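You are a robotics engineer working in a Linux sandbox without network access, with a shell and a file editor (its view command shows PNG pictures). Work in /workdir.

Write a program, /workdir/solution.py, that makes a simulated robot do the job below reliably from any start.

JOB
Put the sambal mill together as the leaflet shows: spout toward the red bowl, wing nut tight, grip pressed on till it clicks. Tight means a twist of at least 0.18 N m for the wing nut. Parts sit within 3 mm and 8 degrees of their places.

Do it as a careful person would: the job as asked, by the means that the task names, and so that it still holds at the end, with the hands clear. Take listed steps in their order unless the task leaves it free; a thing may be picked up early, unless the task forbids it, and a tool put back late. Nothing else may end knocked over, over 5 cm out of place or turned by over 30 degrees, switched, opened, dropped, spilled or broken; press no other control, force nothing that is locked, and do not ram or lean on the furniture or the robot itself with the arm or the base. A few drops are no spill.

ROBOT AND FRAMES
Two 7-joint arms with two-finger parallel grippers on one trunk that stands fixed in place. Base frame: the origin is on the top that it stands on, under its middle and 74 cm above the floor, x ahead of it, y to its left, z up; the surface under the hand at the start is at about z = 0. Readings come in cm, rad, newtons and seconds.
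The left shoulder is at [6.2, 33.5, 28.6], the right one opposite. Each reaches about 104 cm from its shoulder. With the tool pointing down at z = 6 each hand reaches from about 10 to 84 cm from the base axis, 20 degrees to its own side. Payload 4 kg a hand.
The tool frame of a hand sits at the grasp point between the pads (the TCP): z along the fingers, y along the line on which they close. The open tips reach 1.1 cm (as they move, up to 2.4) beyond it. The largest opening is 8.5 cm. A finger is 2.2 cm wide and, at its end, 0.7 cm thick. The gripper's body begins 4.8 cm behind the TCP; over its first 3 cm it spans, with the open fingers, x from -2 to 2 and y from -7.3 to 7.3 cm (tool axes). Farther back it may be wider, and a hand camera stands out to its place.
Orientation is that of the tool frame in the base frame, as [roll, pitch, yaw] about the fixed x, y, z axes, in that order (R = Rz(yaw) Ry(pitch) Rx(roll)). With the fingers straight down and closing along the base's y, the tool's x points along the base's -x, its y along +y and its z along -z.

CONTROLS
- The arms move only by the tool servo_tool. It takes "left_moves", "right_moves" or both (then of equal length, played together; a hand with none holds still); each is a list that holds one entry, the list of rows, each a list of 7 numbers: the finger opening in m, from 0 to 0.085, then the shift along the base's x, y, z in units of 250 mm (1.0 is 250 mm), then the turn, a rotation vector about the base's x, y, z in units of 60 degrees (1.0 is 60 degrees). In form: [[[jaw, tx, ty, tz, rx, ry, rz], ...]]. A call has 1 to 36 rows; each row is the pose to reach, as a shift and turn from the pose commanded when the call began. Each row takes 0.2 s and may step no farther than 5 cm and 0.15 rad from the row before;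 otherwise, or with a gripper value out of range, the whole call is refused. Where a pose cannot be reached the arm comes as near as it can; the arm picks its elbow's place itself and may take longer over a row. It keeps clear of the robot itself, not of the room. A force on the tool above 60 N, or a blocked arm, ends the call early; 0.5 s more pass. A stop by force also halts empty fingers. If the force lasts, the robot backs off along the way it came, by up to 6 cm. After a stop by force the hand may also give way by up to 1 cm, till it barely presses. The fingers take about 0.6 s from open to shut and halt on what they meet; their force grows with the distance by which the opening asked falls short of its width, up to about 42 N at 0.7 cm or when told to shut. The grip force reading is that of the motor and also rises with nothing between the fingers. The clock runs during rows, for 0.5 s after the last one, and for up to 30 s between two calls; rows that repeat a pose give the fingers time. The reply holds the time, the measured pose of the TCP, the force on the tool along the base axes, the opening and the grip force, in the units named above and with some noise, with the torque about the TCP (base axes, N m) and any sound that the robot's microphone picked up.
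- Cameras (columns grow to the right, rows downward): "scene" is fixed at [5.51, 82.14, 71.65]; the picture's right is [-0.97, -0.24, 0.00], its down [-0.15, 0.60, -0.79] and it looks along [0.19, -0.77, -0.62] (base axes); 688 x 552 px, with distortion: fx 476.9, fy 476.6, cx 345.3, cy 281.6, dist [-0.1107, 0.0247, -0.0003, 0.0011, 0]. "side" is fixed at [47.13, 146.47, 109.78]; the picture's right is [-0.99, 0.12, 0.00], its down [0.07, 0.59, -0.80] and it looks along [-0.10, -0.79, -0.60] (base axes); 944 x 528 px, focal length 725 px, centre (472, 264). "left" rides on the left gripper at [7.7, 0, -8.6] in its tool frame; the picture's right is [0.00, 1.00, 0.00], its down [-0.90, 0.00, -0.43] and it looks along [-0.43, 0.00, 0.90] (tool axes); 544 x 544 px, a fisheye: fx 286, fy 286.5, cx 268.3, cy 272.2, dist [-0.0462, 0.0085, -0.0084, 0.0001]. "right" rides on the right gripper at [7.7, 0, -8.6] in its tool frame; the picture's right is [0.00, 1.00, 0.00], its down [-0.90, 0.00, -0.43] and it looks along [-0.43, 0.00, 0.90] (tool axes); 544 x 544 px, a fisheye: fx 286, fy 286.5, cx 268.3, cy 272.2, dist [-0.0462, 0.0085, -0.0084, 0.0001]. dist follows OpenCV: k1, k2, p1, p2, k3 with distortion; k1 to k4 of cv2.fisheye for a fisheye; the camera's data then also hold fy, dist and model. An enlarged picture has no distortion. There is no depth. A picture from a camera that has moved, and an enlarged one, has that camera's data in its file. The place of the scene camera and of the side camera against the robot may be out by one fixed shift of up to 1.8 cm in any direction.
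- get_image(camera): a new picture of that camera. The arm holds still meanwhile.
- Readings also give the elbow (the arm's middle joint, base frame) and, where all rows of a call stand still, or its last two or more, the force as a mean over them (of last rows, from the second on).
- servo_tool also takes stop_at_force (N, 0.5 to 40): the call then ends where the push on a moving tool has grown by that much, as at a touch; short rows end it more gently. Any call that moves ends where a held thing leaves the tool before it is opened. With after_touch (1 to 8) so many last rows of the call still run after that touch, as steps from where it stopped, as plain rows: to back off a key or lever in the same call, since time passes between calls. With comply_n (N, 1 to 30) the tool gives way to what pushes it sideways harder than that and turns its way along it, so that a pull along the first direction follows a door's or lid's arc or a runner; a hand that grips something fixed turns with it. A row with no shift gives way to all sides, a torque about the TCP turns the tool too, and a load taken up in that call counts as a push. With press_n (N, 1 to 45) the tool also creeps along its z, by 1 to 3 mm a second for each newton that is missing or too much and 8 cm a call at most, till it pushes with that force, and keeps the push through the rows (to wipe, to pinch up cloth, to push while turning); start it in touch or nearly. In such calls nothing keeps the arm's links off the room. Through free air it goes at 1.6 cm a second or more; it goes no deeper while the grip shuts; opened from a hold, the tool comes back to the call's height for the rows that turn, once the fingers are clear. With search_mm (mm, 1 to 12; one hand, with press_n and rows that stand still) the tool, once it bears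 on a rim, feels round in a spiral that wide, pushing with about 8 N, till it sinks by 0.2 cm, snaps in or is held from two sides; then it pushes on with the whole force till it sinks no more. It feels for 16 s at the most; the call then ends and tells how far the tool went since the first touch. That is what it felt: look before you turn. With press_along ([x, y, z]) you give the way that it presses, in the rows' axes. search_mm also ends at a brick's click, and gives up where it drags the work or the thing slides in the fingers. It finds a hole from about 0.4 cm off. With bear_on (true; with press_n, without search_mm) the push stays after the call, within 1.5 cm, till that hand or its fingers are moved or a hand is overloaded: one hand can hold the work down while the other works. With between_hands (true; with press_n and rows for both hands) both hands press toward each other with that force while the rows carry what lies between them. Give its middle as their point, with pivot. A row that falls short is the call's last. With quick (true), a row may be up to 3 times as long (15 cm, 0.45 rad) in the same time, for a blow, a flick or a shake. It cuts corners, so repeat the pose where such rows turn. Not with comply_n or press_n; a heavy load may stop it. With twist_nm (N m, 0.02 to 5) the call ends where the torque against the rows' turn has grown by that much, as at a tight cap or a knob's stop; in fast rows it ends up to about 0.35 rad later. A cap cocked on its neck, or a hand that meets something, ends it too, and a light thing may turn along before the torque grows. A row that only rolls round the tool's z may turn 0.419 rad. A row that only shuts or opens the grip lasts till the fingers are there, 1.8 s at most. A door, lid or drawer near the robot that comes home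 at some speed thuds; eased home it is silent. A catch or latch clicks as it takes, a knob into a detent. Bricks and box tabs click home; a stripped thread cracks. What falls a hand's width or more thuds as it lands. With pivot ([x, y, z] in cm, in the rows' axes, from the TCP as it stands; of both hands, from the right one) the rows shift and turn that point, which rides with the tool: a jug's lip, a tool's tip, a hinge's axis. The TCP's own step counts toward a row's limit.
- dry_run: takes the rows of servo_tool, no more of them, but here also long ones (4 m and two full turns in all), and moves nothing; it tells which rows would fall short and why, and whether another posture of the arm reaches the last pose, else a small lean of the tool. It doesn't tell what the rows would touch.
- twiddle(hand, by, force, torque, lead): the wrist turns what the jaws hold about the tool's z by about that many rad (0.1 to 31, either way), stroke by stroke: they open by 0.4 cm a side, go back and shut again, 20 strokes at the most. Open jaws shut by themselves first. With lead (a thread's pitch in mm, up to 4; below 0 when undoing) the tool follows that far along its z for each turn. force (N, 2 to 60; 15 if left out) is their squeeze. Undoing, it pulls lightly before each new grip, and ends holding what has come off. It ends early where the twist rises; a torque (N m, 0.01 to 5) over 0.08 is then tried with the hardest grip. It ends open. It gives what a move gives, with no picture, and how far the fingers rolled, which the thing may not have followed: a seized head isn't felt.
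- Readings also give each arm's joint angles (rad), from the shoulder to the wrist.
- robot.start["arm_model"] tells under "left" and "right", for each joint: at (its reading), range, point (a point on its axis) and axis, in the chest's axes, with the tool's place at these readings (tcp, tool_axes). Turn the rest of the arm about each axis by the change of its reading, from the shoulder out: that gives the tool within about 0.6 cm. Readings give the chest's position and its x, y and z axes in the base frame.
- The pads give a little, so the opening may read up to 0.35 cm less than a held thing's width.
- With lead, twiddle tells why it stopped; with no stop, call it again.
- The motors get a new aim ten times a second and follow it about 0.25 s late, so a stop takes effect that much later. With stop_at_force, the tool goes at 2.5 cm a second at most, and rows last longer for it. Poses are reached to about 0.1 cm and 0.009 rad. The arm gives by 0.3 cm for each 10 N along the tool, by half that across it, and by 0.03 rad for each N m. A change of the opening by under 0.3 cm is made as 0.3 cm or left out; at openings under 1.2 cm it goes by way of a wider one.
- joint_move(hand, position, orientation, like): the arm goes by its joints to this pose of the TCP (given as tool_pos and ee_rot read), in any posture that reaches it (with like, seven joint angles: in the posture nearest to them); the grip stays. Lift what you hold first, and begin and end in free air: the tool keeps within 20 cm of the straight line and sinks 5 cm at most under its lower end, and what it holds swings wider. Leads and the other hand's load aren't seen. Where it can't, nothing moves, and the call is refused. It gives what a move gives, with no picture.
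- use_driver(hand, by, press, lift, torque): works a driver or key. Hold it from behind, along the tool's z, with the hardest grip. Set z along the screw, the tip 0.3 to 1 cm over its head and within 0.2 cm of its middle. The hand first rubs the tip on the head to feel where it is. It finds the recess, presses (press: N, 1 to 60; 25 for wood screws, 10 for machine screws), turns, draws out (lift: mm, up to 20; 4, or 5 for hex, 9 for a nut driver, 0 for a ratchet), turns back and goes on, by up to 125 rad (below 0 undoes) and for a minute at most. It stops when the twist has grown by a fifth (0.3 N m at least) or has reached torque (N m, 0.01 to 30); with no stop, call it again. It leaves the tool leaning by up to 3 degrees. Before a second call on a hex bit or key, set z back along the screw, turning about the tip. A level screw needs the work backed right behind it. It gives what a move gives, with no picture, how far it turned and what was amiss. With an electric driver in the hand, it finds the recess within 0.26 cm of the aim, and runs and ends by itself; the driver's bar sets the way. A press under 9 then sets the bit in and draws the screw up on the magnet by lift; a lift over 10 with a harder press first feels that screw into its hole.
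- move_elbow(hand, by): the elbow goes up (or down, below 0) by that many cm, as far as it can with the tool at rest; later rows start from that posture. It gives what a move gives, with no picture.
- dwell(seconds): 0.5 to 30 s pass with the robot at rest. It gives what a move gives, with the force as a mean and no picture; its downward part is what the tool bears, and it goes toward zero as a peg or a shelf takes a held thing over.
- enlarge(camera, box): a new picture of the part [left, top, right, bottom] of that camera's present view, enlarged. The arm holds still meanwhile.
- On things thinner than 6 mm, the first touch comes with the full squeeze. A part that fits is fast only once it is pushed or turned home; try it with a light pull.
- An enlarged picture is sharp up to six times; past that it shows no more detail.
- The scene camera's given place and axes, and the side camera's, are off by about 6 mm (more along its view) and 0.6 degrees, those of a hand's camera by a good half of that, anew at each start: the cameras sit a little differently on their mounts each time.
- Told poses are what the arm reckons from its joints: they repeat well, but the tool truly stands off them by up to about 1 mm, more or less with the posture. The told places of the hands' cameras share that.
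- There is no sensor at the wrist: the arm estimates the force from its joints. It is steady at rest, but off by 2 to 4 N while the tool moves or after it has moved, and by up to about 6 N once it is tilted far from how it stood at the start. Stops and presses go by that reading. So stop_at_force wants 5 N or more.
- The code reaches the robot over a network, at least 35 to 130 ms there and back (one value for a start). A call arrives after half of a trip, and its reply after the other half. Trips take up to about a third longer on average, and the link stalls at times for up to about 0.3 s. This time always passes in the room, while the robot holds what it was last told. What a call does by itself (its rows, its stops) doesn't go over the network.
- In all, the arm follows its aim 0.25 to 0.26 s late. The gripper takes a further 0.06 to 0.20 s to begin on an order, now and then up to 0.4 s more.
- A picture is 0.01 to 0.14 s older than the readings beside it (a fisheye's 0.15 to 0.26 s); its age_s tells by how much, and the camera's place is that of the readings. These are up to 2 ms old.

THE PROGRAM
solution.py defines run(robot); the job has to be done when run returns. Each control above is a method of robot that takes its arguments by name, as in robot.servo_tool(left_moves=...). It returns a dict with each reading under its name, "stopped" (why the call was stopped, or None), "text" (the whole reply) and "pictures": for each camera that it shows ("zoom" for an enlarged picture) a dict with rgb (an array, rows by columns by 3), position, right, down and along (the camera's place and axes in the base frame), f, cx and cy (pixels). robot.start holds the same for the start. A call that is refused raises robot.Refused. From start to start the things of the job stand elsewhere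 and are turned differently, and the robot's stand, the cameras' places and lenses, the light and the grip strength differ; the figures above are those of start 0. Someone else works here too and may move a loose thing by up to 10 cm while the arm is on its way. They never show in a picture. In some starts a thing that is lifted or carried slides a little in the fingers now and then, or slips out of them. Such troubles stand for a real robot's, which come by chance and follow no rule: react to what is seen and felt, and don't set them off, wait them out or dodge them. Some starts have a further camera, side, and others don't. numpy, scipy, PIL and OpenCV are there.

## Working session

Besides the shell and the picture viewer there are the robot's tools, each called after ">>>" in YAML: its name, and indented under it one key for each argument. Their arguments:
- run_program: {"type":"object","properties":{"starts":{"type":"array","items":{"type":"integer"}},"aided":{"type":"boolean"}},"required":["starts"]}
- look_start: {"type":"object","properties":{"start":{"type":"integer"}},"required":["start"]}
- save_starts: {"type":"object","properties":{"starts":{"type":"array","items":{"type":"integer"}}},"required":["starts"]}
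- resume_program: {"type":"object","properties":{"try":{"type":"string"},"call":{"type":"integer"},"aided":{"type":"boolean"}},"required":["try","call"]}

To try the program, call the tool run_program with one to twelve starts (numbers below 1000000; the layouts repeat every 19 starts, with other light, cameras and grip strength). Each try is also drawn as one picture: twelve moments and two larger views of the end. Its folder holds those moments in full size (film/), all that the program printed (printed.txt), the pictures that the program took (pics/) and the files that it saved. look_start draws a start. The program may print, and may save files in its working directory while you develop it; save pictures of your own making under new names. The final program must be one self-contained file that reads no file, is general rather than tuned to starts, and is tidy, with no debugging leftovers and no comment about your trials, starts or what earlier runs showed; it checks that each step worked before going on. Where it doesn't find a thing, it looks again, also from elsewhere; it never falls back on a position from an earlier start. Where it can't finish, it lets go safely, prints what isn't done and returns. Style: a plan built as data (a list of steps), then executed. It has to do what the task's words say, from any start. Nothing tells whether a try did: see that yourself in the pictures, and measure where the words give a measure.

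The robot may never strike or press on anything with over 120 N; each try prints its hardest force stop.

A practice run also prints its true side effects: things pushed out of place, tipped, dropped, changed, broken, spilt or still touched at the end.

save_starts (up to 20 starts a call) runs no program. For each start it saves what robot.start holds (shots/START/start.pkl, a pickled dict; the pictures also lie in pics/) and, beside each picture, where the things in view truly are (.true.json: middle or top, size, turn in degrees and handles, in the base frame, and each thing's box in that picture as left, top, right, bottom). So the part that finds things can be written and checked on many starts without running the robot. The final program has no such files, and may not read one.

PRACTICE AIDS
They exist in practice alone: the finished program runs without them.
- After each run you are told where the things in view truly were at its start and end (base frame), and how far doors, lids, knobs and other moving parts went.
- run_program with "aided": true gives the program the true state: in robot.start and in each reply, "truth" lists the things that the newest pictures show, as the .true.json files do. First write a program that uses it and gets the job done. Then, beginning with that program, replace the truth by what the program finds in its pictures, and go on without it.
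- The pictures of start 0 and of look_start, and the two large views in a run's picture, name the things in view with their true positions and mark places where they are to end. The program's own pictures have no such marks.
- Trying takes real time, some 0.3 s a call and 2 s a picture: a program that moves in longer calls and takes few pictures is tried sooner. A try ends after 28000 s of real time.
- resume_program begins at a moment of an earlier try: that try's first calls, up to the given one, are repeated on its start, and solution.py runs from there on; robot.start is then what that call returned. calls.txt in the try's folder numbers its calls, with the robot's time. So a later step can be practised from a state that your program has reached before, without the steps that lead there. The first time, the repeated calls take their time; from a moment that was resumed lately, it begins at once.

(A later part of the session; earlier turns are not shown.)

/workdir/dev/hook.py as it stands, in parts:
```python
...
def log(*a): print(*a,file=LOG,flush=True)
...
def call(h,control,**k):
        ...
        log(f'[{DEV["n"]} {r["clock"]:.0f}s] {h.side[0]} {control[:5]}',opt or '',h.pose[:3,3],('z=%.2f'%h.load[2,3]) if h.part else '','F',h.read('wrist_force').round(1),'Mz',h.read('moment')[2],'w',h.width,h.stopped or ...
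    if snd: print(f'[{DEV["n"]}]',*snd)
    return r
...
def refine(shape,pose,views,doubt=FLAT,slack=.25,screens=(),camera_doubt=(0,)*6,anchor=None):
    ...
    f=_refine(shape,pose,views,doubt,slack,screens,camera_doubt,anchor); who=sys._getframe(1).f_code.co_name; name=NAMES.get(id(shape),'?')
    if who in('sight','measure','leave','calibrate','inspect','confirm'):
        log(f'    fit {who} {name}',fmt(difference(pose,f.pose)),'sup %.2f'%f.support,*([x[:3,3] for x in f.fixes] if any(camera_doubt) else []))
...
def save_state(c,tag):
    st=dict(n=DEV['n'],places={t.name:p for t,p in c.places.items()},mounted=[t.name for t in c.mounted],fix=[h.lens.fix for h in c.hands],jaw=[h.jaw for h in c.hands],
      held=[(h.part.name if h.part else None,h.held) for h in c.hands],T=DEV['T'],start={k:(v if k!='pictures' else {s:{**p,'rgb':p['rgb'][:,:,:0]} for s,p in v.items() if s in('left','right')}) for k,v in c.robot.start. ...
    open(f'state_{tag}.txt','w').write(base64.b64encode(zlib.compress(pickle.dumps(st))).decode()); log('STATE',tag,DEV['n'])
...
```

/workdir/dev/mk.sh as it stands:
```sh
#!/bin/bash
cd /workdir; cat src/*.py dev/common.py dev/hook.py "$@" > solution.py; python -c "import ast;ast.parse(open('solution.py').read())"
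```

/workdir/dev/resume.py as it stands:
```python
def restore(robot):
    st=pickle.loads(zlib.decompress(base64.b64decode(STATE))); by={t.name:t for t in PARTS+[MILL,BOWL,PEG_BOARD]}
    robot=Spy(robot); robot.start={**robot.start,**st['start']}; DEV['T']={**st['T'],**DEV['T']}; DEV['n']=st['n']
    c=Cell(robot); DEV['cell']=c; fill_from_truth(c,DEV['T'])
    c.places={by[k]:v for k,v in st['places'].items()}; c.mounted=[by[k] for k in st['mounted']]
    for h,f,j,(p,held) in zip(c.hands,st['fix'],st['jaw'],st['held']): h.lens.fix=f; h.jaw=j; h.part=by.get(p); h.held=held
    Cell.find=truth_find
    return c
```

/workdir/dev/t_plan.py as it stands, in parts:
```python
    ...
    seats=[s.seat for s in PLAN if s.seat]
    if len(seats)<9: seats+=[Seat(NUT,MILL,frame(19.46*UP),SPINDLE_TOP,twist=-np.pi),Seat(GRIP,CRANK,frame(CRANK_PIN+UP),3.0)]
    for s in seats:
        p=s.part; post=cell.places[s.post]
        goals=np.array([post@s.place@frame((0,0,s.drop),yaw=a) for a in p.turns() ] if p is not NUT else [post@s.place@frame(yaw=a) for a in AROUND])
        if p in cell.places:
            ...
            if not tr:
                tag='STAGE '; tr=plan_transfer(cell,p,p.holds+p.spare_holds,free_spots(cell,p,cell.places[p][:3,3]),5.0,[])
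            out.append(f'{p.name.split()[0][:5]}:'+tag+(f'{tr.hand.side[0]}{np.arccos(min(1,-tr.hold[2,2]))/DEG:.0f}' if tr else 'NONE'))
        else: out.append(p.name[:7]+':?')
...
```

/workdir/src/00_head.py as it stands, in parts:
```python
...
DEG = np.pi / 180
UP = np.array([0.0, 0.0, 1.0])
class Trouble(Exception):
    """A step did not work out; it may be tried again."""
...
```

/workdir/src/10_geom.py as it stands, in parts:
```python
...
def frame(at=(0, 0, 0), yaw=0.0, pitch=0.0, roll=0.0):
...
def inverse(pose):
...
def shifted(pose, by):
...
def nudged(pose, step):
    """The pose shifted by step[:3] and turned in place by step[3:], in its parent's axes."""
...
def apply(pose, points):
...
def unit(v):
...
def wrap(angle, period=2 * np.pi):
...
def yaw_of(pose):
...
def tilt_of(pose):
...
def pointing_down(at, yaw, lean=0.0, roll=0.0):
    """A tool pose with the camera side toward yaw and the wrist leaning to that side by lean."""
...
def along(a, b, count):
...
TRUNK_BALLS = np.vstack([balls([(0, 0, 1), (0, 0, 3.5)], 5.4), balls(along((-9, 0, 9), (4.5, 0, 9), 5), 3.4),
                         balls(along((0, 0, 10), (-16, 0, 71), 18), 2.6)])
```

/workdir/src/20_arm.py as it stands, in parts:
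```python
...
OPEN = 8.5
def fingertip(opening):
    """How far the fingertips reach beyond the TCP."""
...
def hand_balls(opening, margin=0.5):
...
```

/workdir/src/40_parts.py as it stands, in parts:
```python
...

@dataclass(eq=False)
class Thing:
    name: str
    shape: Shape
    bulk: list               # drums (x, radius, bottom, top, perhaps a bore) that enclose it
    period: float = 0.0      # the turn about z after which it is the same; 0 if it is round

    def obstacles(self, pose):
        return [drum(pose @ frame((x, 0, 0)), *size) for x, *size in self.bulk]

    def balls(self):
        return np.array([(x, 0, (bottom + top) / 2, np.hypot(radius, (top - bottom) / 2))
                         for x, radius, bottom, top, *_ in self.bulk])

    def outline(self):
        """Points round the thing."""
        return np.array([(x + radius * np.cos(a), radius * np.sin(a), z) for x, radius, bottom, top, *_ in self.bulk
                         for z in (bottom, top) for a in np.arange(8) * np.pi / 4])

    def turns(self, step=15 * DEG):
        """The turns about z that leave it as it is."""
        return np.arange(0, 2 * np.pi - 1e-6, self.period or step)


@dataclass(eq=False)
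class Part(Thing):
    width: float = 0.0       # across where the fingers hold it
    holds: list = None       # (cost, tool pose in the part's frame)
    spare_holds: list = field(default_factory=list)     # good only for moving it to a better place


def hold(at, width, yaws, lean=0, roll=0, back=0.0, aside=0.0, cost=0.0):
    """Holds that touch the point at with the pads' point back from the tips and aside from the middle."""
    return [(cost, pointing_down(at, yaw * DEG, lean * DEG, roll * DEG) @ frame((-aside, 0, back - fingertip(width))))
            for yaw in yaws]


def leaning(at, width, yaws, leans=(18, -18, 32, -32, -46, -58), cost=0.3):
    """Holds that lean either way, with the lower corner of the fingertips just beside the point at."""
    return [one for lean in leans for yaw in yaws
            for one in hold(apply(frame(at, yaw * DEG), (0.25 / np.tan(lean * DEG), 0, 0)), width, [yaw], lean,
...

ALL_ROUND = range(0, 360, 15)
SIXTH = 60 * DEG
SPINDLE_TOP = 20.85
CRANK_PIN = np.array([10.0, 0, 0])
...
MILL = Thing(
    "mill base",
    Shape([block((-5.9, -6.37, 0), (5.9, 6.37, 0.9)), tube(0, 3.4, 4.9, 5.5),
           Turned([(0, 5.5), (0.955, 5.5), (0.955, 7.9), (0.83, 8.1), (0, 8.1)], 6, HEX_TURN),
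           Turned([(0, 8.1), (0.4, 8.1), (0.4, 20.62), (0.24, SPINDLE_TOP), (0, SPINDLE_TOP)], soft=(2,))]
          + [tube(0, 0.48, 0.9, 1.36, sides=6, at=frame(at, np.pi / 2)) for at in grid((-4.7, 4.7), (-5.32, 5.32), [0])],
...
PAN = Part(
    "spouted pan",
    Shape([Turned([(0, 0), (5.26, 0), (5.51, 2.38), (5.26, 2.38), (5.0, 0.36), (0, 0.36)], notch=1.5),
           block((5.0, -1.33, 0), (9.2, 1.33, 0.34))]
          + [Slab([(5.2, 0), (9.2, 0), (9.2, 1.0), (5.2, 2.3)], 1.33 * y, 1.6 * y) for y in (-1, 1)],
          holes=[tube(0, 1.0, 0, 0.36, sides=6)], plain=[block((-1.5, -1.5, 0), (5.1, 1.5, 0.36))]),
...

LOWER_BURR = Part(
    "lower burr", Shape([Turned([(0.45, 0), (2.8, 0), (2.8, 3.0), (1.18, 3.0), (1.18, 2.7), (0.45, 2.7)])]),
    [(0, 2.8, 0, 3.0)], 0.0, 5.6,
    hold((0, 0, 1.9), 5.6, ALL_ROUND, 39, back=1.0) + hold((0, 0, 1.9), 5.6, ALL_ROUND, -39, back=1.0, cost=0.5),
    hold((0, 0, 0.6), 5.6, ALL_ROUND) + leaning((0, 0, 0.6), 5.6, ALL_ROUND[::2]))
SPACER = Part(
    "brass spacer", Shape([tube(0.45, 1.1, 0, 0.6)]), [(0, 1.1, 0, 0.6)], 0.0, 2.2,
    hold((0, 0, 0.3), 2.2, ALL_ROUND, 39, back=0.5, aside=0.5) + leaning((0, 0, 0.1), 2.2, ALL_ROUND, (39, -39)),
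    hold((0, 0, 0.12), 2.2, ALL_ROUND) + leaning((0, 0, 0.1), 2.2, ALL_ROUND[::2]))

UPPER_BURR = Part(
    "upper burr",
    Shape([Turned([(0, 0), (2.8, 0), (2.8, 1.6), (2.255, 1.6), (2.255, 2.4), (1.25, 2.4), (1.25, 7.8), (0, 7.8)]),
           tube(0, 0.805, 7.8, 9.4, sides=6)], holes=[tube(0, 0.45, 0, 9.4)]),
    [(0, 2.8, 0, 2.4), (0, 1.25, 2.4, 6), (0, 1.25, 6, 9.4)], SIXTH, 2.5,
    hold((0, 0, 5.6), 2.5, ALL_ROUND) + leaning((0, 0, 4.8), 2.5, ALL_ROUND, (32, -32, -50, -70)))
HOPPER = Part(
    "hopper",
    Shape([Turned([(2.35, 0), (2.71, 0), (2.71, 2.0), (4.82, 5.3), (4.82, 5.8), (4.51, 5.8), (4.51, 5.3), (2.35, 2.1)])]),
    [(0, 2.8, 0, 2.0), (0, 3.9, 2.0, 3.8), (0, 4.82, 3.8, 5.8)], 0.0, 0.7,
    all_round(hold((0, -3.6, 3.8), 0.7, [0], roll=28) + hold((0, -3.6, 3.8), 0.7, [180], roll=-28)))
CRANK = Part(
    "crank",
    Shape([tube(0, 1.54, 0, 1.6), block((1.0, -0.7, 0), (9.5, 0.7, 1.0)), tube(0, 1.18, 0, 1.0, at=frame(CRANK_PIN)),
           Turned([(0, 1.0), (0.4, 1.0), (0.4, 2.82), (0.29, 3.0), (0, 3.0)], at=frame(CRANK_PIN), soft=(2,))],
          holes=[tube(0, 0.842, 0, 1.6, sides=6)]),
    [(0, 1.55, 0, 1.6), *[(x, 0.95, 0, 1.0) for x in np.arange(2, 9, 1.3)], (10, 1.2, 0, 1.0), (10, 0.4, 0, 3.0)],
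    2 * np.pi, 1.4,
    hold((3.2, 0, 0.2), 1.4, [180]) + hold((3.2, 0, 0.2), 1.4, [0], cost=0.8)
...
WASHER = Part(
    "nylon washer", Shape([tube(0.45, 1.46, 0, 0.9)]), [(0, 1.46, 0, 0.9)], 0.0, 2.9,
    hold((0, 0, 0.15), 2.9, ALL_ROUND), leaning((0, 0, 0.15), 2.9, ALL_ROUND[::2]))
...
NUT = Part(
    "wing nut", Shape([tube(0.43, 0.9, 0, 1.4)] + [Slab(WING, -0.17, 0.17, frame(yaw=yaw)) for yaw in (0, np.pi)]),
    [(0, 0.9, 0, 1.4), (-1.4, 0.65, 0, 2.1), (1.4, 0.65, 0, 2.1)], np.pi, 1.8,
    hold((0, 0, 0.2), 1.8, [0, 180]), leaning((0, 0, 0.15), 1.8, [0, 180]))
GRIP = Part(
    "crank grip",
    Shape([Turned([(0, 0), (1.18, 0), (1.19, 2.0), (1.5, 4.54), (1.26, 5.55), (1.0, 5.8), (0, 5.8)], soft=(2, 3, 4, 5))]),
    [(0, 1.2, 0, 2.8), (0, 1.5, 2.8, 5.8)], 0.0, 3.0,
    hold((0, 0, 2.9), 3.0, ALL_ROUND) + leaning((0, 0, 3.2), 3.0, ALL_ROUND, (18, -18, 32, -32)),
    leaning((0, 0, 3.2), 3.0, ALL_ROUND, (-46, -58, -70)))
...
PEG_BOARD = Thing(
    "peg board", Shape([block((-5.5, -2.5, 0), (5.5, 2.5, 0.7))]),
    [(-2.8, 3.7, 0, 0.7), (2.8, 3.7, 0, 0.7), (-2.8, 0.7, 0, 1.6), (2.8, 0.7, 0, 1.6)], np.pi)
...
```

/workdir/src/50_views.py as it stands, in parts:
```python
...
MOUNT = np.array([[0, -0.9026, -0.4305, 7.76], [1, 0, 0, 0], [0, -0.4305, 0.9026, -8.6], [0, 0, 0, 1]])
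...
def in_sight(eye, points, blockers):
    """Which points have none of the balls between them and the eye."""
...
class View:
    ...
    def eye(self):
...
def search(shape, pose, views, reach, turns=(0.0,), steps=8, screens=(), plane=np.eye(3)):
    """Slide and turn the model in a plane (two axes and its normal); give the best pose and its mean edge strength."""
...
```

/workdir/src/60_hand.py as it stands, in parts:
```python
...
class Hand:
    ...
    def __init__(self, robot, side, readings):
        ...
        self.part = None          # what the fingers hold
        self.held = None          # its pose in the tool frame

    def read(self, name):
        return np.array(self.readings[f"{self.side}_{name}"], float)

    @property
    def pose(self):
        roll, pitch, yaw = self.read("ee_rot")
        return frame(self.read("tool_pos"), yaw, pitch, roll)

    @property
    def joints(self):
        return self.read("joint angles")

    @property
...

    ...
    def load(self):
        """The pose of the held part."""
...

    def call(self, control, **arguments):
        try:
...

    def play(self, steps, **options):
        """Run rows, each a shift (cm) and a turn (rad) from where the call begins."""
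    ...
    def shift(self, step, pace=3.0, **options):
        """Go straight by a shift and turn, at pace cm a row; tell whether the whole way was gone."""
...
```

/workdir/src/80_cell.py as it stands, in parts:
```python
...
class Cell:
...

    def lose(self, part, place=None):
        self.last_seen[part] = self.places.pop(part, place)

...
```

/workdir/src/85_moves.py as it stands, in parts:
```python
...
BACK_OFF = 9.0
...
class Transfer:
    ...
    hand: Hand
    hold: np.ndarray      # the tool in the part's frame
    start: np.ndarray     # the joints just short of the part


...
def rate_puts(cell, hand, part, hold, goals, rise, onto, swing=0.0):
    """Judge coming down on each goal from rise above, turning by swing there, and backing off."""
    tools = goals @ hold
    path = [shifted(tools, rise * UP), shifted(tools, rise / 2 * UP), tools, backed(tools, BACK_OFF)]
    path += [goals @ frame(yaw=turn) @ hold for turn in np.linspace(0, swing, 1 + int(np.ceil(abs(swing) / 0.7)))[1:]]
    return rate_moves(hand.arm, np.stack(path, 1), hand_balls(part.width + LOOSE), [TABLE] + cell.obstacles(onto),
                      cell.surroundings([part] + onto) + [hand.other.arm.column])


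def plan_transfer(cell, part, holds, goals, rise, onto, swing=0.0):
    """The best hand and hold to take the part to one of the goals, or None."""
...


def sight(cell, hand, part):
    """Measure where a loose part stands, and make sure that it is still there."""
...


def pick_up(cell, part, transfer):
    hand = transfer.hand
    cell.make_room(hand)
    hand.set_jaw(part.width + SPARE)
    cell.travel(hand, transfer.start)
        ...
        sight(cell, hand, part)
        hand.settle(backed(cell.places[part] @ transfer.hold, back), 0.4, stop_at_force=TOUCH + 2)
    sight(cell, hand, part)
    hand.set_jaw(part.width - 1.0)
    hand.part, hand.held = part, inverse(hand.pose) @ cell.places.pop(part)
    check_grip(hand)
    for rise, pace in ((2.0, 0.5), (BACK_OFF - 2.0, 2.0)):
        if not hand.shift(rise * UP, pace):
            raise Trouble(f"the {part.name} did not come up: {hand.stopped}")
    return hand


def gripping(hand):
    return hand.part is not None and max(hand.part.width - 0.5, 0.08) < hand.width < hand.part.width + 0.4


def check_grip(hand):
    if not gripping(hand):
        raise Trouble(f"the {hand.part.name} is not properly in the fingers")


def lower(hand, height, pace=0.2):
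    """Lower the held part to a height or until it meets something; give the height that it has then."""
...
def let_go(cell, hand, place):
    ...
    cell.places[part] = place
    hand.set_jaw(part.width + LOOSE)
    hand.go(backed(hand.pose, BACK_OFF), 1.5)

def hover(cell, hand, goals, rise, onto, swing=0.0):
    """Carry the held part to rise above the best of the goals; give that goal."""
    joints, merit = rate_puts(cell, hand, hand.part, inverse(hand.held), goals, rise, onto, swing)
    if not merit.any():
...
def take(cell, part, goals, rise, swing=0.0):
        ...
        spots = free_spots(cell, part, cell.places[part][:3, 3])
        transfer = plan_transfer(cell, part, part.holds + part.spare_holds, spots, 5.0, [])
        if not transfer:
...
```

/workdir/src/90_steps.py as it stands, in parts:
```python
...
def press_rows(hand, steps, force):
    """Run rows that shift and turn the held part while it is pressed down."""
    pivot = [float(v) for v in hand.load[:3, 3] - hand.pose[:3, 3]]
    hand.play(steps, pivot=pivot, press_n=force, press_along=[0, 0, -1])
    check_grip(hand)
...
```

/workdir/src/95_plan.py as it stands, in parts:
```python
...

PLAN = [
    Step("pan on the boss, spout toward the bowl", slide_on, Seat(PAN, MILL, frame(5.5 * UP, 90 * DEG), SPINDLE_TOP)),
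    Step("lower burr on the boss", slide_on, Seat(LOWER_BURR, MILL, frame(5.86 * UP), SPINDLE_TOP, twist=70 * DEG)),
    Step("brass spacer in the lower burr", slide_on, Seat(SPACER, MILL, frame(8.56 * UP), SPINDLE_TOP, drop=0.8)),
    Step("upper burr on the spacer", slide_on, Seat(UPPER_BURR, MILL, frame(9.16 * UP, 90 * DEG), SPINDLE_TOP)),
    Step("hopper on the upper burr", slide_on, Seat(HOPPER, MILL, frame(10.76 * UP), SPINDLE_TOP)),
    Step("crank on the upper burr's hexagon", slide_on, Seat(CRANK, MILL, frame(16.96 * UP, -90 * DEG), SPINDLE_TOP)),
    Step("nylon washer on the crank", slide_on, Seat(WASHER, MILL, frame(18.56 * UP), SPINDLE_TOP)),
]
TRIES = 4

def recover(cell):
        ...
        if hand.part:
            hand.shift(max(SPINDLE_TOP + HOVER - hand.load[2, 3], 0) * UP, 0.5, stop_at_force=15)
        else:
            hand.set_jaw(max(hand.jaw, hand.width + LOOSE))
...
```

View /tmp/m.png

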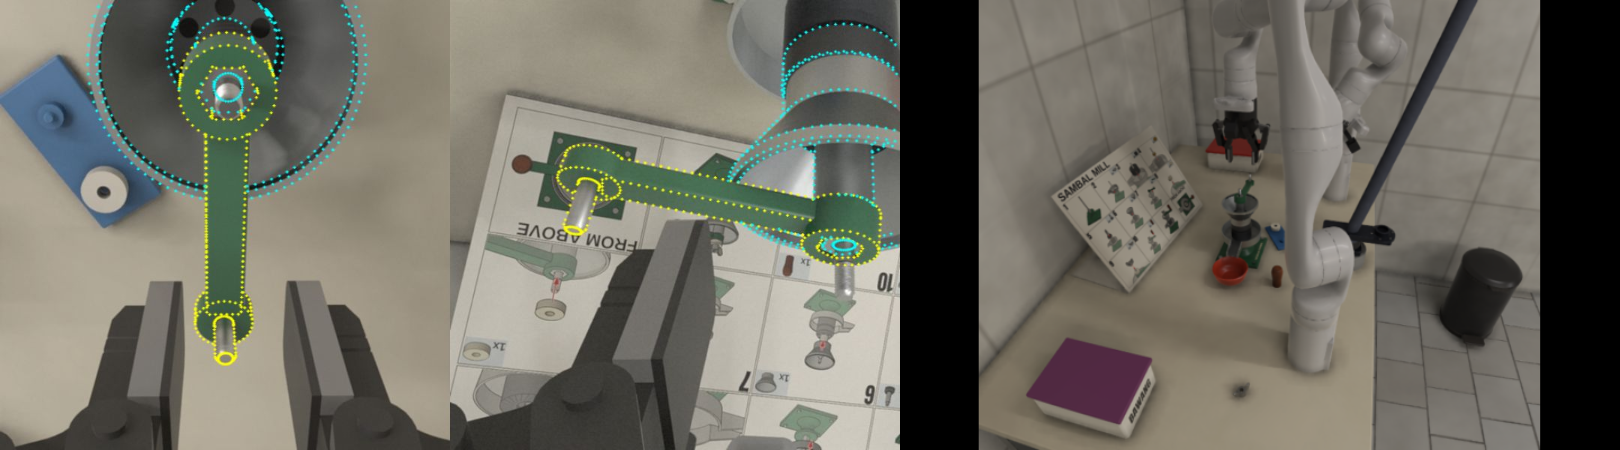

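```bash
cd /workdir && python - <<'EOF'
def sub(path, old, new):
    s=open(path).read(); assert s.count(old)==1,(path,old,s.count(old)); open(path,'w').write(s.replace(old,new))
P='src/40_parts.py'
s=open(P).read()
a=s.index('@dataclass(eq=False)\nclass Part'); b=s.index('ALL_ROUND = ')
s=s[:a]+'''@dataclass(eq=False)
class Part(Thing):
    holds: list = None
    spare_holds: list = ()   # good only for moving it to a better place


@dataclass
class Hold:
    tool: np.ndarray         # in the part's frame
    width: float
    cost: float


def holds(at, width, yaws, lean=0, roll=0, back=0.0, aside=0.0, cost=0.0):
    """Holds that touch the point at with the pads' point back from the tips and aside from the middle."""
    return [Hold(pointing_down(at, yaw * DEG, lean * DEG, roll * DEG) @ frame((-aside, 0, back - fingertip(width))),
                 width, cost) for yaw in yaws]


def leaning(at, width, yaws, leans=(18, -18, 32, -32, -46, -58), cost=0.3):
    """Holds that lean either way, with the lower corner of the fingertips just beside the point at."""
    return [hold for lean in leans for yaw in yaws
            for hold in holds(apply(frame(at, yaw * DEG), (0.25 / np.tan(lean * DEG), 0, 0)), width, [yaw], lean,
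                              aside=1.1 * np.sign(lean), cost=cost + abs(lean) / 50)]


def turned(some, yaws):
    """The same holds at other places round the part's axis."""
    return [Hold(frame(yaw=yaw * DEG) @ hold.tool, hold.width, hold.cost) for hold in some for yaw in yaws]


'''+s[b:]
import re
def part(name, tail):
    global s
    a=s.index(name+' = Part('); b=s.index('\n\n',a)
    body=s[a:b]; m=re.search(r'(2 \* np\.pi|np\.pi|SIXTH|0\.0), [\d.]+,\n    (hold|all_round)',body); assert m,name
    s=s[:a]+body[:m.start()]+m.group(1)+',\n'+tail+s[b:]
part('PAN','''    holds((8.4, 0, 0.15), 3.2, [0], 10, aside=1.1) + holds((8.2, 0, 0.15), 3.2, [0], 25, aside=1.1, cost=0.2)
    + turned(holds((0, 5.25, 0.55), 0.4, [0, 180], cost=0.6) + leaning((0, 5.25, 0.55), 0.4, [0, 180], (18, -18), 0.6),
             range(-30, 211, 15)),
    leaning((7.6, 0, 0.15), 3.2, [0, 180])
    + turned(leaning((0, 5.25, 0.55), 0.4, [0, 180], (-32, -46), 0.8), range(-30, 211, 30)))''')
part('LOWER_BURR','''    holds((0, 0, 1.9), 5.5, ALL_ROUND, 39, back=1.0) + holds((0, 0, 1.9), 5.5, ALL_ROUND, -39, back=1.0, cost=0.5),
    holds((0, 0, 0.6), 5.5, ALL_ROUND) + leaning((0, 0, 0.6), 5.5, ALL_ROUND[::2]))''')
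part('SPACER','''    holds((0, 0, 0.3), 2.15, ALL_ROUND, 39, back=0.5, aside=0.5) + leaning((0, 0, -0.1), 2.15, ALL_ROUND, (39, -39)),
    holds((0, 0, 0.12), 2.15, ALL_ROUND) + leaning((0, 0, 0.1), 2.15, ALL_ROUND[::2]))''')
part('UPPER_BURR','''    holds((0, 0, 5.6), 2.5, ALL_ROUND) + leaning((0, 0, 4.8), 2.5, ALL_ROUND, (32, -32, -50, -70)))''')
part('HOPPER','''    turned(holds((0, -3.6, 3.8), 0.7, [0], roll=28) + holds((0, -3.6, 3.8), 0.7, [180], roll=-28), ALL_ROUND))''')
s=s.replace('''(10, 0.4, 0, 3.0)],
    2 * np.pi, 1.4,''','''(10, 0.4, 0, 3.0)],
    2 * np.pi, 1.4,''')
part('CRANK','''    holds((0, 0, 0.15), 3.1, [0, 180]) + holds((0, 0, 0.15), 3.1, [-20, 20, 160, 200], cost=0.3)
    + leaning((0, 0, 0.15), 3.1, [0, 180], (18, -18, 32, -32)),
    leaning((4.8, 0, 0.15), 1.6, [0, 180]) + leaning((0, 0, 0.15), 3.1, [-20, 20, 160, 200], cost=0.6)
    + leaning((10, 0, 1.15), 0.8, ALL_ROUND[::2], cost=1.5))''')
part('WASHER','''    holds((0, 0, 0.15), 2.9, ALL_ROUND), leaning((0, 0, 0.15), 2.9, ALL_ROUND[::2]))''')
part('NUT','''    holds((0, 0, 0.2), 1.8, [0, 180]),
    leaning((0, 0, 0.15), 1.8, [0, 180, -20, 20, 160, 200]) + leaning((0, 0, 0.6), 4.0, [90, 270], cost=0.8))''')
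part('GRIP','''    holds((0, 0, 2.9), 3.0, ALL_ROUND) + leaning((0, 0, 3.2), 3.0, ALL_ROUND, (18, -18, 32, -32)),
    leaning((0, 0, 3.2), 3.0, ALL_ROUND, (-46, -58, -70)))''')
open(P,'w').write(s)
sub('src/60_hand.py','''        self.held = None          # its pose in the tool frame
''','''        self.held = None          # its pose in the tool frame
        self.span = 0.0           # its width between the fingers
''')
sub('src/60_hand.py','''    def call(self''','''    @property
    def gripping(self):
        return self.part is not None and max(self.span - 0.5, 0.08) < self.width < self.span + 0.5

    def check_grip(self):
        if not self.gripping:
            raise Trouble(f"the {self.part.name} is not properly in the fingers")

    def call(self''')
M='src/85_moves.py'
s=open(M).read()
a=s.index('def plan_transfer'); b=s.index('def sight')
s=s[:a]+'''def plan_transfer(cell, part, choices, goals, rise, onto, swing=0.0):
    """The best hand and hold to take the part to one of the goals, or None."""
    place = cell.places[part]
    under = [PEG_BOARD] * (part in (SPACER, WASHER)) + cell.mounted * cell.on_post(place)
    best = (0.0, None)
    for hand, width in itertools.product(cell.hands, sorted({hold.width for hold in choices})):
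        some = [hold for hold in choices if hold.width == width]
        tools = place @ np.array([hold.tool for hold in some])
        picks = np.stack([backed(tools, BACK_OFF), backed(tools, BACK_OFF / 2), tools, shifted(tools, BACK_OFF * UP)], 1)
        starts, merit = rate_moves(hand.arm, picks, hand_balls(width + SPARE), [TABLE] + cell.obstacles(under),
                                   cell.surroundings([part] + under) + [hand.other.arm.column])
        merit = (merit > 0) * (merit + 4 - np.array([hold.cost for hold in some]))
        for k in np.argsort(-merit):
            if merit[k] <= 0 or merit[k] + 3 <= best[0] + 0.15:
                break
            end = rate_puts(cell, hand, part, some[k], goals, rise, onto, swing)[1].max(initial=0)
            if end > 0 and merit[k] + end > best[0]:
                best = (merit[k] + end, Transfer(hand, some[k], starts[k]))
    return best[1]


'''+s[b:]
a=s.index('def gripping'); b=s.index('def lower')
s=s[:a]+s[b:]
s=s.replace('check_grip(hand)','hand.check_grip()')
open(M,'w').write(s)
sub(M,'''    hold: np.ndarray      # the tool in the part's frame
''','''    hold: Hold
''')
sub(M,'tools = goals @ hold\n','tools = goals @ hold.tool\n')
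sub(M,'frame(yaw=turn) @ hold for','frame(yaw=turn) @ hold.tool for')
sub(M,'hand_balls(part.width + LOOSE)','hand_balls(hold.width + LOOSE)')
sub(M,'    hand = transfer.hand\n','    hand, hold = transfer.hand, transfer.hold\n')
sub(M,'hand.set_jaw(part.width + SPARE)','hand.set_jaw(hold.width + SPARE)')
sub(M,'@ transfer.hold, back','@ hold.tool, back')
sub(M,'''    hand.set_jaw(part.width - 1.0)
    hand.part, hand.held = part, inverse(hand.pose) @ cell.places.pop(part)
    hand.check_grip()
    for rise, pace in ((2.0, 0.5), (BACK_OFF - 2.0, 2.0)):
        if not hand.shift(rise * UP, pace):
            raise Trouble(f"the {part.name} did not come up: {hand.stopped}")
    return hand
''','''    hand.set_jaw(hold.width - 1.0)
    hand.part, hand.held, hand.span = part, inverse(hand.pose) @ cell.places.pop(part), hold.width
    hand.check_grip()
    lift(cell, hand)
    return hand


def lift(cell, hand):
    """Raise the held part off the table, or off the post that it is on."""
    threaded = cell.on_post(hand.load)
    rise = SPINDLE_TOP + 3 - hand.load[2, 3] if threaded else BACK_OFF
    if threaded:
        done = hand.shift(max(rise, 0) * UP, 0.4, stop_at_force=20)
    else:
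        done = hand.shift(2.0 * UP, 0.5) and hand.shift((rise - 2.0) * UP, 2.0)
    hand.check_grip()
    if not done:
        raise Trouble(f"the {hand.part.name} did not come up: {hand.stopped}")
''')
sub(M,'''    hand.set_jaw(part.width + LOOSE)
    hand.go(''','''    hand.set_jaw(hand.span + LOOSE)
    hand.go(''')
sub(M,'hand.part, inverse(hand.held), goals','hand.part, Hold(inverse(hand.held), hand.span, 0), goals')
sub(M,'part.holds + part.spare_holds','[*part.holds, *part.spare_holds]')
sub('src/80_cell.py','''    def lose(self''','''    def on_post(self, place):
        """Whether a part at this place is on the spindle or the crank's pin."""
        posts = [self.places[MILL][:3, 3]] + ([apply(self.places[CRANK], CRANK_PIN)] if CRANK in self.mounted else [])
        return bool(place[2, 3] > 4 and any(np.linalg.norm(place[:2, 3] - post[:2]) < 3 for post in posts))

    def lose(self''')
S='src/90_steps.py'
s=open(S).read()
s=s[:s.index('@dataclass')]+'''@dataclass
class Seat:
    """Where a part belongs: on a post, at a place in the post's frame."""
    part: Part
    place: np.ndarray
    post: Thing = MILL
    top: float = SPINDLE_TOP     # the post's height in its own frame
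    key: Thing = None            # a part with a hexagon that it has to match
    swing: float = 0.0           # how far it may have to be turned on the post; it then goes on at any angle
    drop: float = 0.0            # how far above its place the fingers have to leave it


def post_watcher(cell, hand, goal, top, swing):
    """Bring the other hand's camera to where it sees the held part and the post from the side."""
    mouth = np.r_[goal[:2, 3], top]
    focus = np.vstack([apply(hand.load, hand.part.outline()), along(mouth - 1.2 * UP, mouth, 16)])
    tools = viewpoints(mouth + UP, AROUND, (18, 32), (28, 38, 50), (-12, -25))
    eyes = (tools @ MOUNT)[:, :3, 3]
    blockers = np.vstack([hand.arm.balls(hand.joints, hand.width), TRUNK_BALLS])
    seen = np.array([in_sight(eye, focus, blockers).mean() for eye in eyes])
    across = np.cross(*(unit((eye - mouth) * (1, 1, 0)) for eye in (eyes, (hand.pose @ MOUNT)[:3, 3])))
    merits = 5 * seen * np.linalg.norm(across, axis=1) - np.linalg.norm(eyes - mouth, axis=1) / 25
    seated = [goal @ frame(yaw=turn) @ inverse(hand.held) for turn in {0, swing / 2, swing}]
    needed = [obstacle for tool in seated for back in (0, BACK_OFF)
              for obstacle in hand.arm.obstacles(hand.arm.joints(backed(tool, back)))]
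    hand.other.set_jaw(OPEN)
    cell.take_view(hand.other, tools, merits, needed)


def both_views(hand, points):
    return [one.look(points) for one in (hand, hand.other)]


def measure(cell, hand, seat, mouth, slid=False):
    """Measure with both cameras how the part sits in the fingers, against the post in the same pictures."""
    part, guess = hand.part, hand.load
    views = both_views(hand, np.vstack([apply(guess, part.outline()), mouth + 1.5 * np.vstack([np.eye(3), -np.eye(3)])]))
    screens = [(thing.shape, cell.places[thing]) for thing in cell.mounted]

    def fitted(guess):
        return refine(part.shape, guess, views, (0.3, 0.3, 0.3, 0.04, 0.04, 0.06 * bool(part.period)), 0.4, screens,
                      (0.08, 0.08, 0.08, 0, 0, 0), (seat.post.shape, cell.places[seat.post]))

    fit = fitted(guess)
    if slid or fit.support < 0.5:
        pads, home = hand.pose[:3, [0, 2, 1]].T, apply(hand.pose, fingertip(hand.span) * UP - UP)
        found = [search(part.shape, nudged(frame(home), np.r_[0, 0, 0, turn * DEG * pads[2]]) @ shifted(guess, -home),
                        views, 1.2, screens=screens, plane=pads) for turn in range(-24, 25, 6)]
        fit = max(fit, fitted(max(found, key=lambda one: one[1])[0]), key=lambda fit: fit.support)
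    if fit.support < 0.4:
        raise Trouble(f"the {part.name} is not to be seen where the fingers should hold it")
    hand.held = inverse(hand.pose) @ fit.pose


def keyed(cell, hand, seat, goal):
    """The goal, turned to match the hexagon below it."""
    key, place = seat.key, cell.places[seat.key]
    views = both_views(hand, apply(place, key.outline()[-16:]))
    screens = cell.screens(key)
    place = search(key.shape, place, views, 0.2, np.arange(-30, 30, 4) * DEG, 2, screens)[0]
    yaw = yaw_of(refine(key.shape, place, views, (0.1, 0.1, 0.1, 0, 0, 0.1), 0.3, screens, (0.08, 0.08, 0.08, 0, 0, 0)).pose)
    cell.places[key] = frame(cell.places[key][:3, 3], yaw)
    return goal @ frame(yaw=wrap(yaw - yaw_of(goal), key.period))


def line_up(cell, hand, seat, goal, height):
    """Bring the held part over its post, just above a height."""
    def rise_to(gap):
        hand.settle(shifted(goal, (height + gap - goal[2, 3]) * UP) @ inverse(hand.held), 0.5, stop_at_force=TOUCH + 5)

    rise_to(0.8)
    measure(cell, hand, seat, np.r_[goal[:2, 3], height])
    rise_to(0.35)


def present(cell, seat):
    """Fetch the part and hold it just above its post; give the hand and the part's goal."""
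    part, post = seat.part, cell.places[seat.post]
    goals = np.array([post @ seat.place @ frame(seat.drop * UP, turn) for turn in (AROUND if seat.swing else part.turns())])
    top = post[2, 3] + seat.top
    rise = top + HOVER - goals[0, 2, 3]
    hand = take(cell, part, goals, rise, seat.swing)
    goal = shifted(hover(cell, hand, goals, rise, cell.mounted, seat.swing), -seat.drop * UP)
    post_watcher(cell, hand, goal, top, seat.swing)
    measure(cell, hand, seat, np.r_[goal[:2, 3], top], slid=True)
    if seat.key:
        goal = keyed(cell, hand, seat, goal)
    line_up(cell, hand, seat, goal, top)
    return hand, goal


def press_rows(hand, steps, force, **options):
    """Run rows that shift and turn the held part while it is pressed down; give how far it sank."""
    before = hand.load[2, 3]
    hand.play(steps, press_n=force, press_along=[0, 0, -1], **options)
    hand.check_grip()
    return before - hand.load[2, 3]


def feel_in(hand):
    """Feel round for the hole with a part that is caught on an edge; tell whether it sank."""
    return press_rows(hand, np.zeros((2, 6)), 7.0, search_mm=2.5) > 0.4


def twist_in(hand, swing):
    """Turn a part whose hexagon cannot be seen until it sinks; tell whether it did."""
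    pivot = [float(v) for v in hand.load[:3, 3] - hand.pose[:3, 3]]
    for _ in range(7):
        pivot = [float(v) for v in hand.load[:3, 3] - hand.pose[:3, 3]]
        if press_rows(hand, np.arange(1, 6)[:, None] * (0, 0, 0, 0, 0, swing / 35), 5.0, pivot=pivot) > 0.3:
            return True
    return False


def is_seated(place, goal, drop=0.0):
    off = place[:3, 3] - goal[:3, 3]
    return np.hypot(*off[:2]) < 0.4 and -0.3 < off[2] < 0.3 + drop and tilt_of(place) < 8 * DEG


def slide_on(cell, seat):
    """Slide a part down the spindle to its seat."""
    hand, goal = present(cell, seat)
    for _ in range(6):
        height = lower(hand, goal[2, 3] + (seat.drop or -0.2))
        if not is_seated(hand.load, goal, seat.drop):
            if twist_in(hand, seat.swing) if seat.swing and height < goal[2, 3] + 3 else feel_in(hand):
                continue
        measure(cell, hand, seat, hand.load[:3, 3])
        if is_seated(hand.load, goal, seat.drop):
            return leave(cell, hand, seat, frame(goal[:3, 3], yaw_of(hand.load)))
        height = hand.load[2, 3]
        hand.shift(0.8 * UP, 0.3)
        line_up(cell, hand, seat, keyed(cell, hand, seat, goal) if seat.key else goal, height)
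    raise Trouble(f"the {seat.part.name} does not go down to its seat")


def leave(cell, hand, seat, goal):
    """Let go of the part, and check that it sits where it should."""
    part = seat.part
    let_go(cell, hand, goal)
    views = both_views(hand, apply(goal, part.outline() * 1.2))
    fit = refine(part.shape, goal, views, (0.3, 0.3, 0.5, 0.05, 0.05, 0.1 * bool(part.period)), 0.6, cell.screens(part))
    cell.places[part] = frame(goal[:3, 3], yaw_of(fit.pose))
    cell.mounted.append(part)


'''
s=s.replace('''    pivot = [float(v) for v in hand.load[:3, 3] - hand.pose[:3, 3]]
    for _ in range(7):''','''    for _ in range(7):''')
open(S,'w').write(s)
L='src/95_plan.py'
s=open(L).read()
a=s.index('PLAN = ['); b=s.index('TRIES')
s=s[:a]+'''PLAN = [
    Step("pan on the boss, spout toward the bowl", slide_on, Seat(PAN, frame(5.5 * UP, 90 * DEG))),
    Step("lower burr on the boss", slide_on, Seat(LOWER_BURR, frame(5.86 * UP), swing=70 * DEG)),
    Step("brass spacer in the lower burr", slide_on, Seat(SPACER, frame(8.56 * UP), drop=0.8)),
    Step("upper burr on the spacer", slide_on, Seat(UPPER_BURR, frame(9.16 * UP, 90 * DEG))),
    Step("hopper on the upper burr", slide_on, Seat(HOPPER, frame(10.76 * UP))),
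    Step("crank on the upper burr's hexagon", slide_on, Seat(CRANK, frame(16.96 * UP, -90 * DEG), key=UPPER_BURR)),
    Step("nylon washer on the crank", slide_on, Seat(WASHER, frame(18.56 * UP))),
]
'''+s[b:]
s=s.replace('not gripping(hand)','not hand.gripping').replace('''            hand.shift(max(SPINDLE_TOP + HOVER - hand.load[2, 3], 0) * UP, 0.5, stop_at_force=15)
''','''            if hand.load[2, 3] < 5 or cell.on_post(hand.load):
                lift(cell, hand)
''')
open(L,'w').write(s)
T='dev/t_plan.py'
sub(T,"Seat(NUT,MILL,frame(19.46*UP),SPINDLE_TOP,twist=-np.pi),Seat(GRIP,CRANK,frame(CRANK_PIN+UP),3.0)","Seat(NUT,frame(19.46*UP),swing=-np.pi),Seat(GRIP,frame(CRANK_PIN+UP),CRANK,3.0)")
sub(T,"if p is not NUT else","if not s.swing else"); sub(T,"s.twist","s.swing"); sub(T,"p.holds+p.spare_holds","[*p.holds,*p.spare_holds]")
sub(T,"-tr.hold[2,2]))/DEG:.0f}'","-tr.hold.tool[2,2]))/DEG:.0f}'+(f'w{tr.hold.width}' if p in (PAN,CRANK,NUT) else '')")
sub('dev/hook.py',"('sight','measure','leave','calibrate','inspect','confirm')","('sight','fitted','keyed','leave','calibrate','inspect','confirm')")
sub('dev/hook.py',"held=[(h.part.name if h.part else None,h.held)","held=[(h.part.name if h.part else None,h.held,h.span)")
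sub('dev/resume.py',"(p,held) in","(p,held,*span) in"); sub('dev/resume.py',"h.held=held","h.held=held; h.span=(span or [0])[0]")
sub('dev/hook.py',"    if snd: print","    if 'search_mm' in k: log('     ',r['text'].split('\\n')[0][:300])\n    if snd: print")
EOF
(python dev/t_plan.py 0 1 2 3 4 5 6 7 8 9 > /tmp/a.txt 2>&1 &  python dev/t_plan.py 10 11 12 13 14 15 16 17 18 > /tmp/b.txt 2>&1; wait); cat /tmp/a.txt /tmp/b.txt
cat > dev/e5.py <<'EOF'
def nut_exp(c,seat):
    h,goal=present(c,seat); save_state(c,'nut')
    def snap(): h.other.look(apply(h.load,NUT.outline()*1.5)); t=DEV['T']['wing nut']; log('   nut',t['centre'],t['yaw'],'crank',DEV['T']['crank']['foot_top_z'],DEV['T']['crank']['yaw'])
    lower(h,19.4,0.1); snap()
    for k in range(26):
        h.play([np.r_[0,0,0,0,0,-np.pi*(i+1)/24] for i in range(24)],press_n=4,twist_nm=.25)
        if k==0 or h.stopped: log(h.readings['text'].split('\n')[0][:400])
        if k<3 or k%4==0 or h.stopped: snap()
        if h.stopped: break
        if k==0: h.shift([0,0,.3],.1,stop_at_force=5); snap(); lower(h,h.load[2,3]-.3,.1)
        h.set_jaw(5.5); h.play([np.r_[0,0,0,0,0,np.pi*(i+1)/8] for i in range(8)]); h.set_jaw(.8)
    h.call('dwell',seconds=1); let_go(c,h,h.load); c.mounted.append(NUT)
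PLAN.append(Step('nut',nut_exp,Seat(NUT,frame(19.46*UP),swing=-np.pi)))
EOF
dev/mk.sh dev/e5.py dev/h_aid.py
```

```text
0 spout:r18w0.4 lower:l39 brass:l39 upper:l0 hoppe:l28 crank:l18w3.1 nylon:l0 wing:STAGE l32w1.8 crank:r0 (5s)
1 spout:l18w0.4 lower:l39 brass:l39 upper:l0 hoppe:l28 crank:STAGE l18w1.6 nylon:l0 wing:STAGE l46w1.8 crank:l18 (5s)
2 spout:r18w0.4 lower:l39 brass:l39 upper:l32 hoppe:l28 crank:r0w3.1 nylon:l0 wing:r0w1.8 crank:r18 (5s)
3 spout:r10w3.2 lower:l39 brass:l39 upper:l0 hoppe:l28 crank:STAGE r18w1.6 nylon:l0 wing:r0w1.8 crank:r18 (7s)
4 spout:l18w0.4 lower:r39 brass:l39 upper:r0 hoppe:l28 crank:l0w3.1 nylon:l0 wing:l0w1.8 crank:l18 (4s)
5 spout:l18w0.4 lower:r39 brass:l39 upper:l0 hoppe:l28 crank:l0w3.1 nylon:STAGE l32 wing:r0w1.8 crank:r18 (6s)
6 spout:r18w0.4 lower:r39 brass:l39 upper:l0 hoppe:l28 crank:STAGE l18w0.8 nylon:l0 wing:STAGE l32w1.8 crank:r0 (6s)
7 spout:l18w0.4 lower:l39 brass:l39 upper:r0 hoppe:l28 crank:l0w3.1 nylon:r0 wing:l0w1.8 crank:l18 (4s)
8 spout:r10w3.2 lower:l39 brass:r39 upper:r0 hoppe:l28 crank:l0w3.1 nylon:l0 wing:STAGE l32w1.8 crank:r0 (5s)
9 spout:l18w0.4 lower:STAGE l0 brass:r39 upper:l32 hoppe:l28 crank:r0w3.1 nylon:r0 wing:STAGE l18w1.8 crank:l0 (7s)
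10 spout:r10w3.2 lower:STAGE r0 brass:l39 upper:l0 hoppe:l28 crank:l0w3.1 nylon:l0 wing:STAGE r18w1.8 crank:l18 (10s)
11 spout:r18w0.4 lower:STAGE l0 brass:l39 upper:l0 hoppe:l28 crank:r32w3.1 nylon:l0 wing:r0w1.8 crank:r18 (8s)
12 spout:l18w0.4 lower:l39 brass:l39 upper:l0 hoppe:l28 crank:STAGE l46w3.1 nylon:l0 wing:STAGE r18w1.8 crank:r18 (7s)
13 spout:r10w3.2 lower:r39 brass:l39 upper:l0 hoppe:l28 crank:l0w3.1 nylon:l0 wing:STAGE r18w4.0 crank:r0 (5s)
14 spout:r10w3.2 lower:r39 brass:l39 upper:r0 hoppe:l28 crank:l0w3.1 nylon:l0 wing:l0w1.8 crank:l0 (6s)
15 spout:r18w0.4 lower:r39 brass:l39 upper:l0 hoppe:l28 crank:STAGE l18w0.8 nylon:l0 wing:STAGE r18w1.8 crank:l18 (8s)
16 spout:r10w3.2 lower:l39 brass:l39 upper:l0 hoppe:l28 crank:STAGE r46w1.6 nylon:l0 wing:STAGE r18w1.8 crank:r0 (8s)
17 spout:r18w0.4 lower:r39 brass:l39 upper:l0 hoppe:l28 crank:l0w3.1 nylon:l0 wing:STAGE l46w1.8 crank:r0 (5s)
18 spout:l18w0.4 lower:l39 brass:l39 upper:r0 hoppe:l28 crank:l18w3.1 nylon:r0 wing:STAGE l18w1.8 crank:l0 (5s)
```

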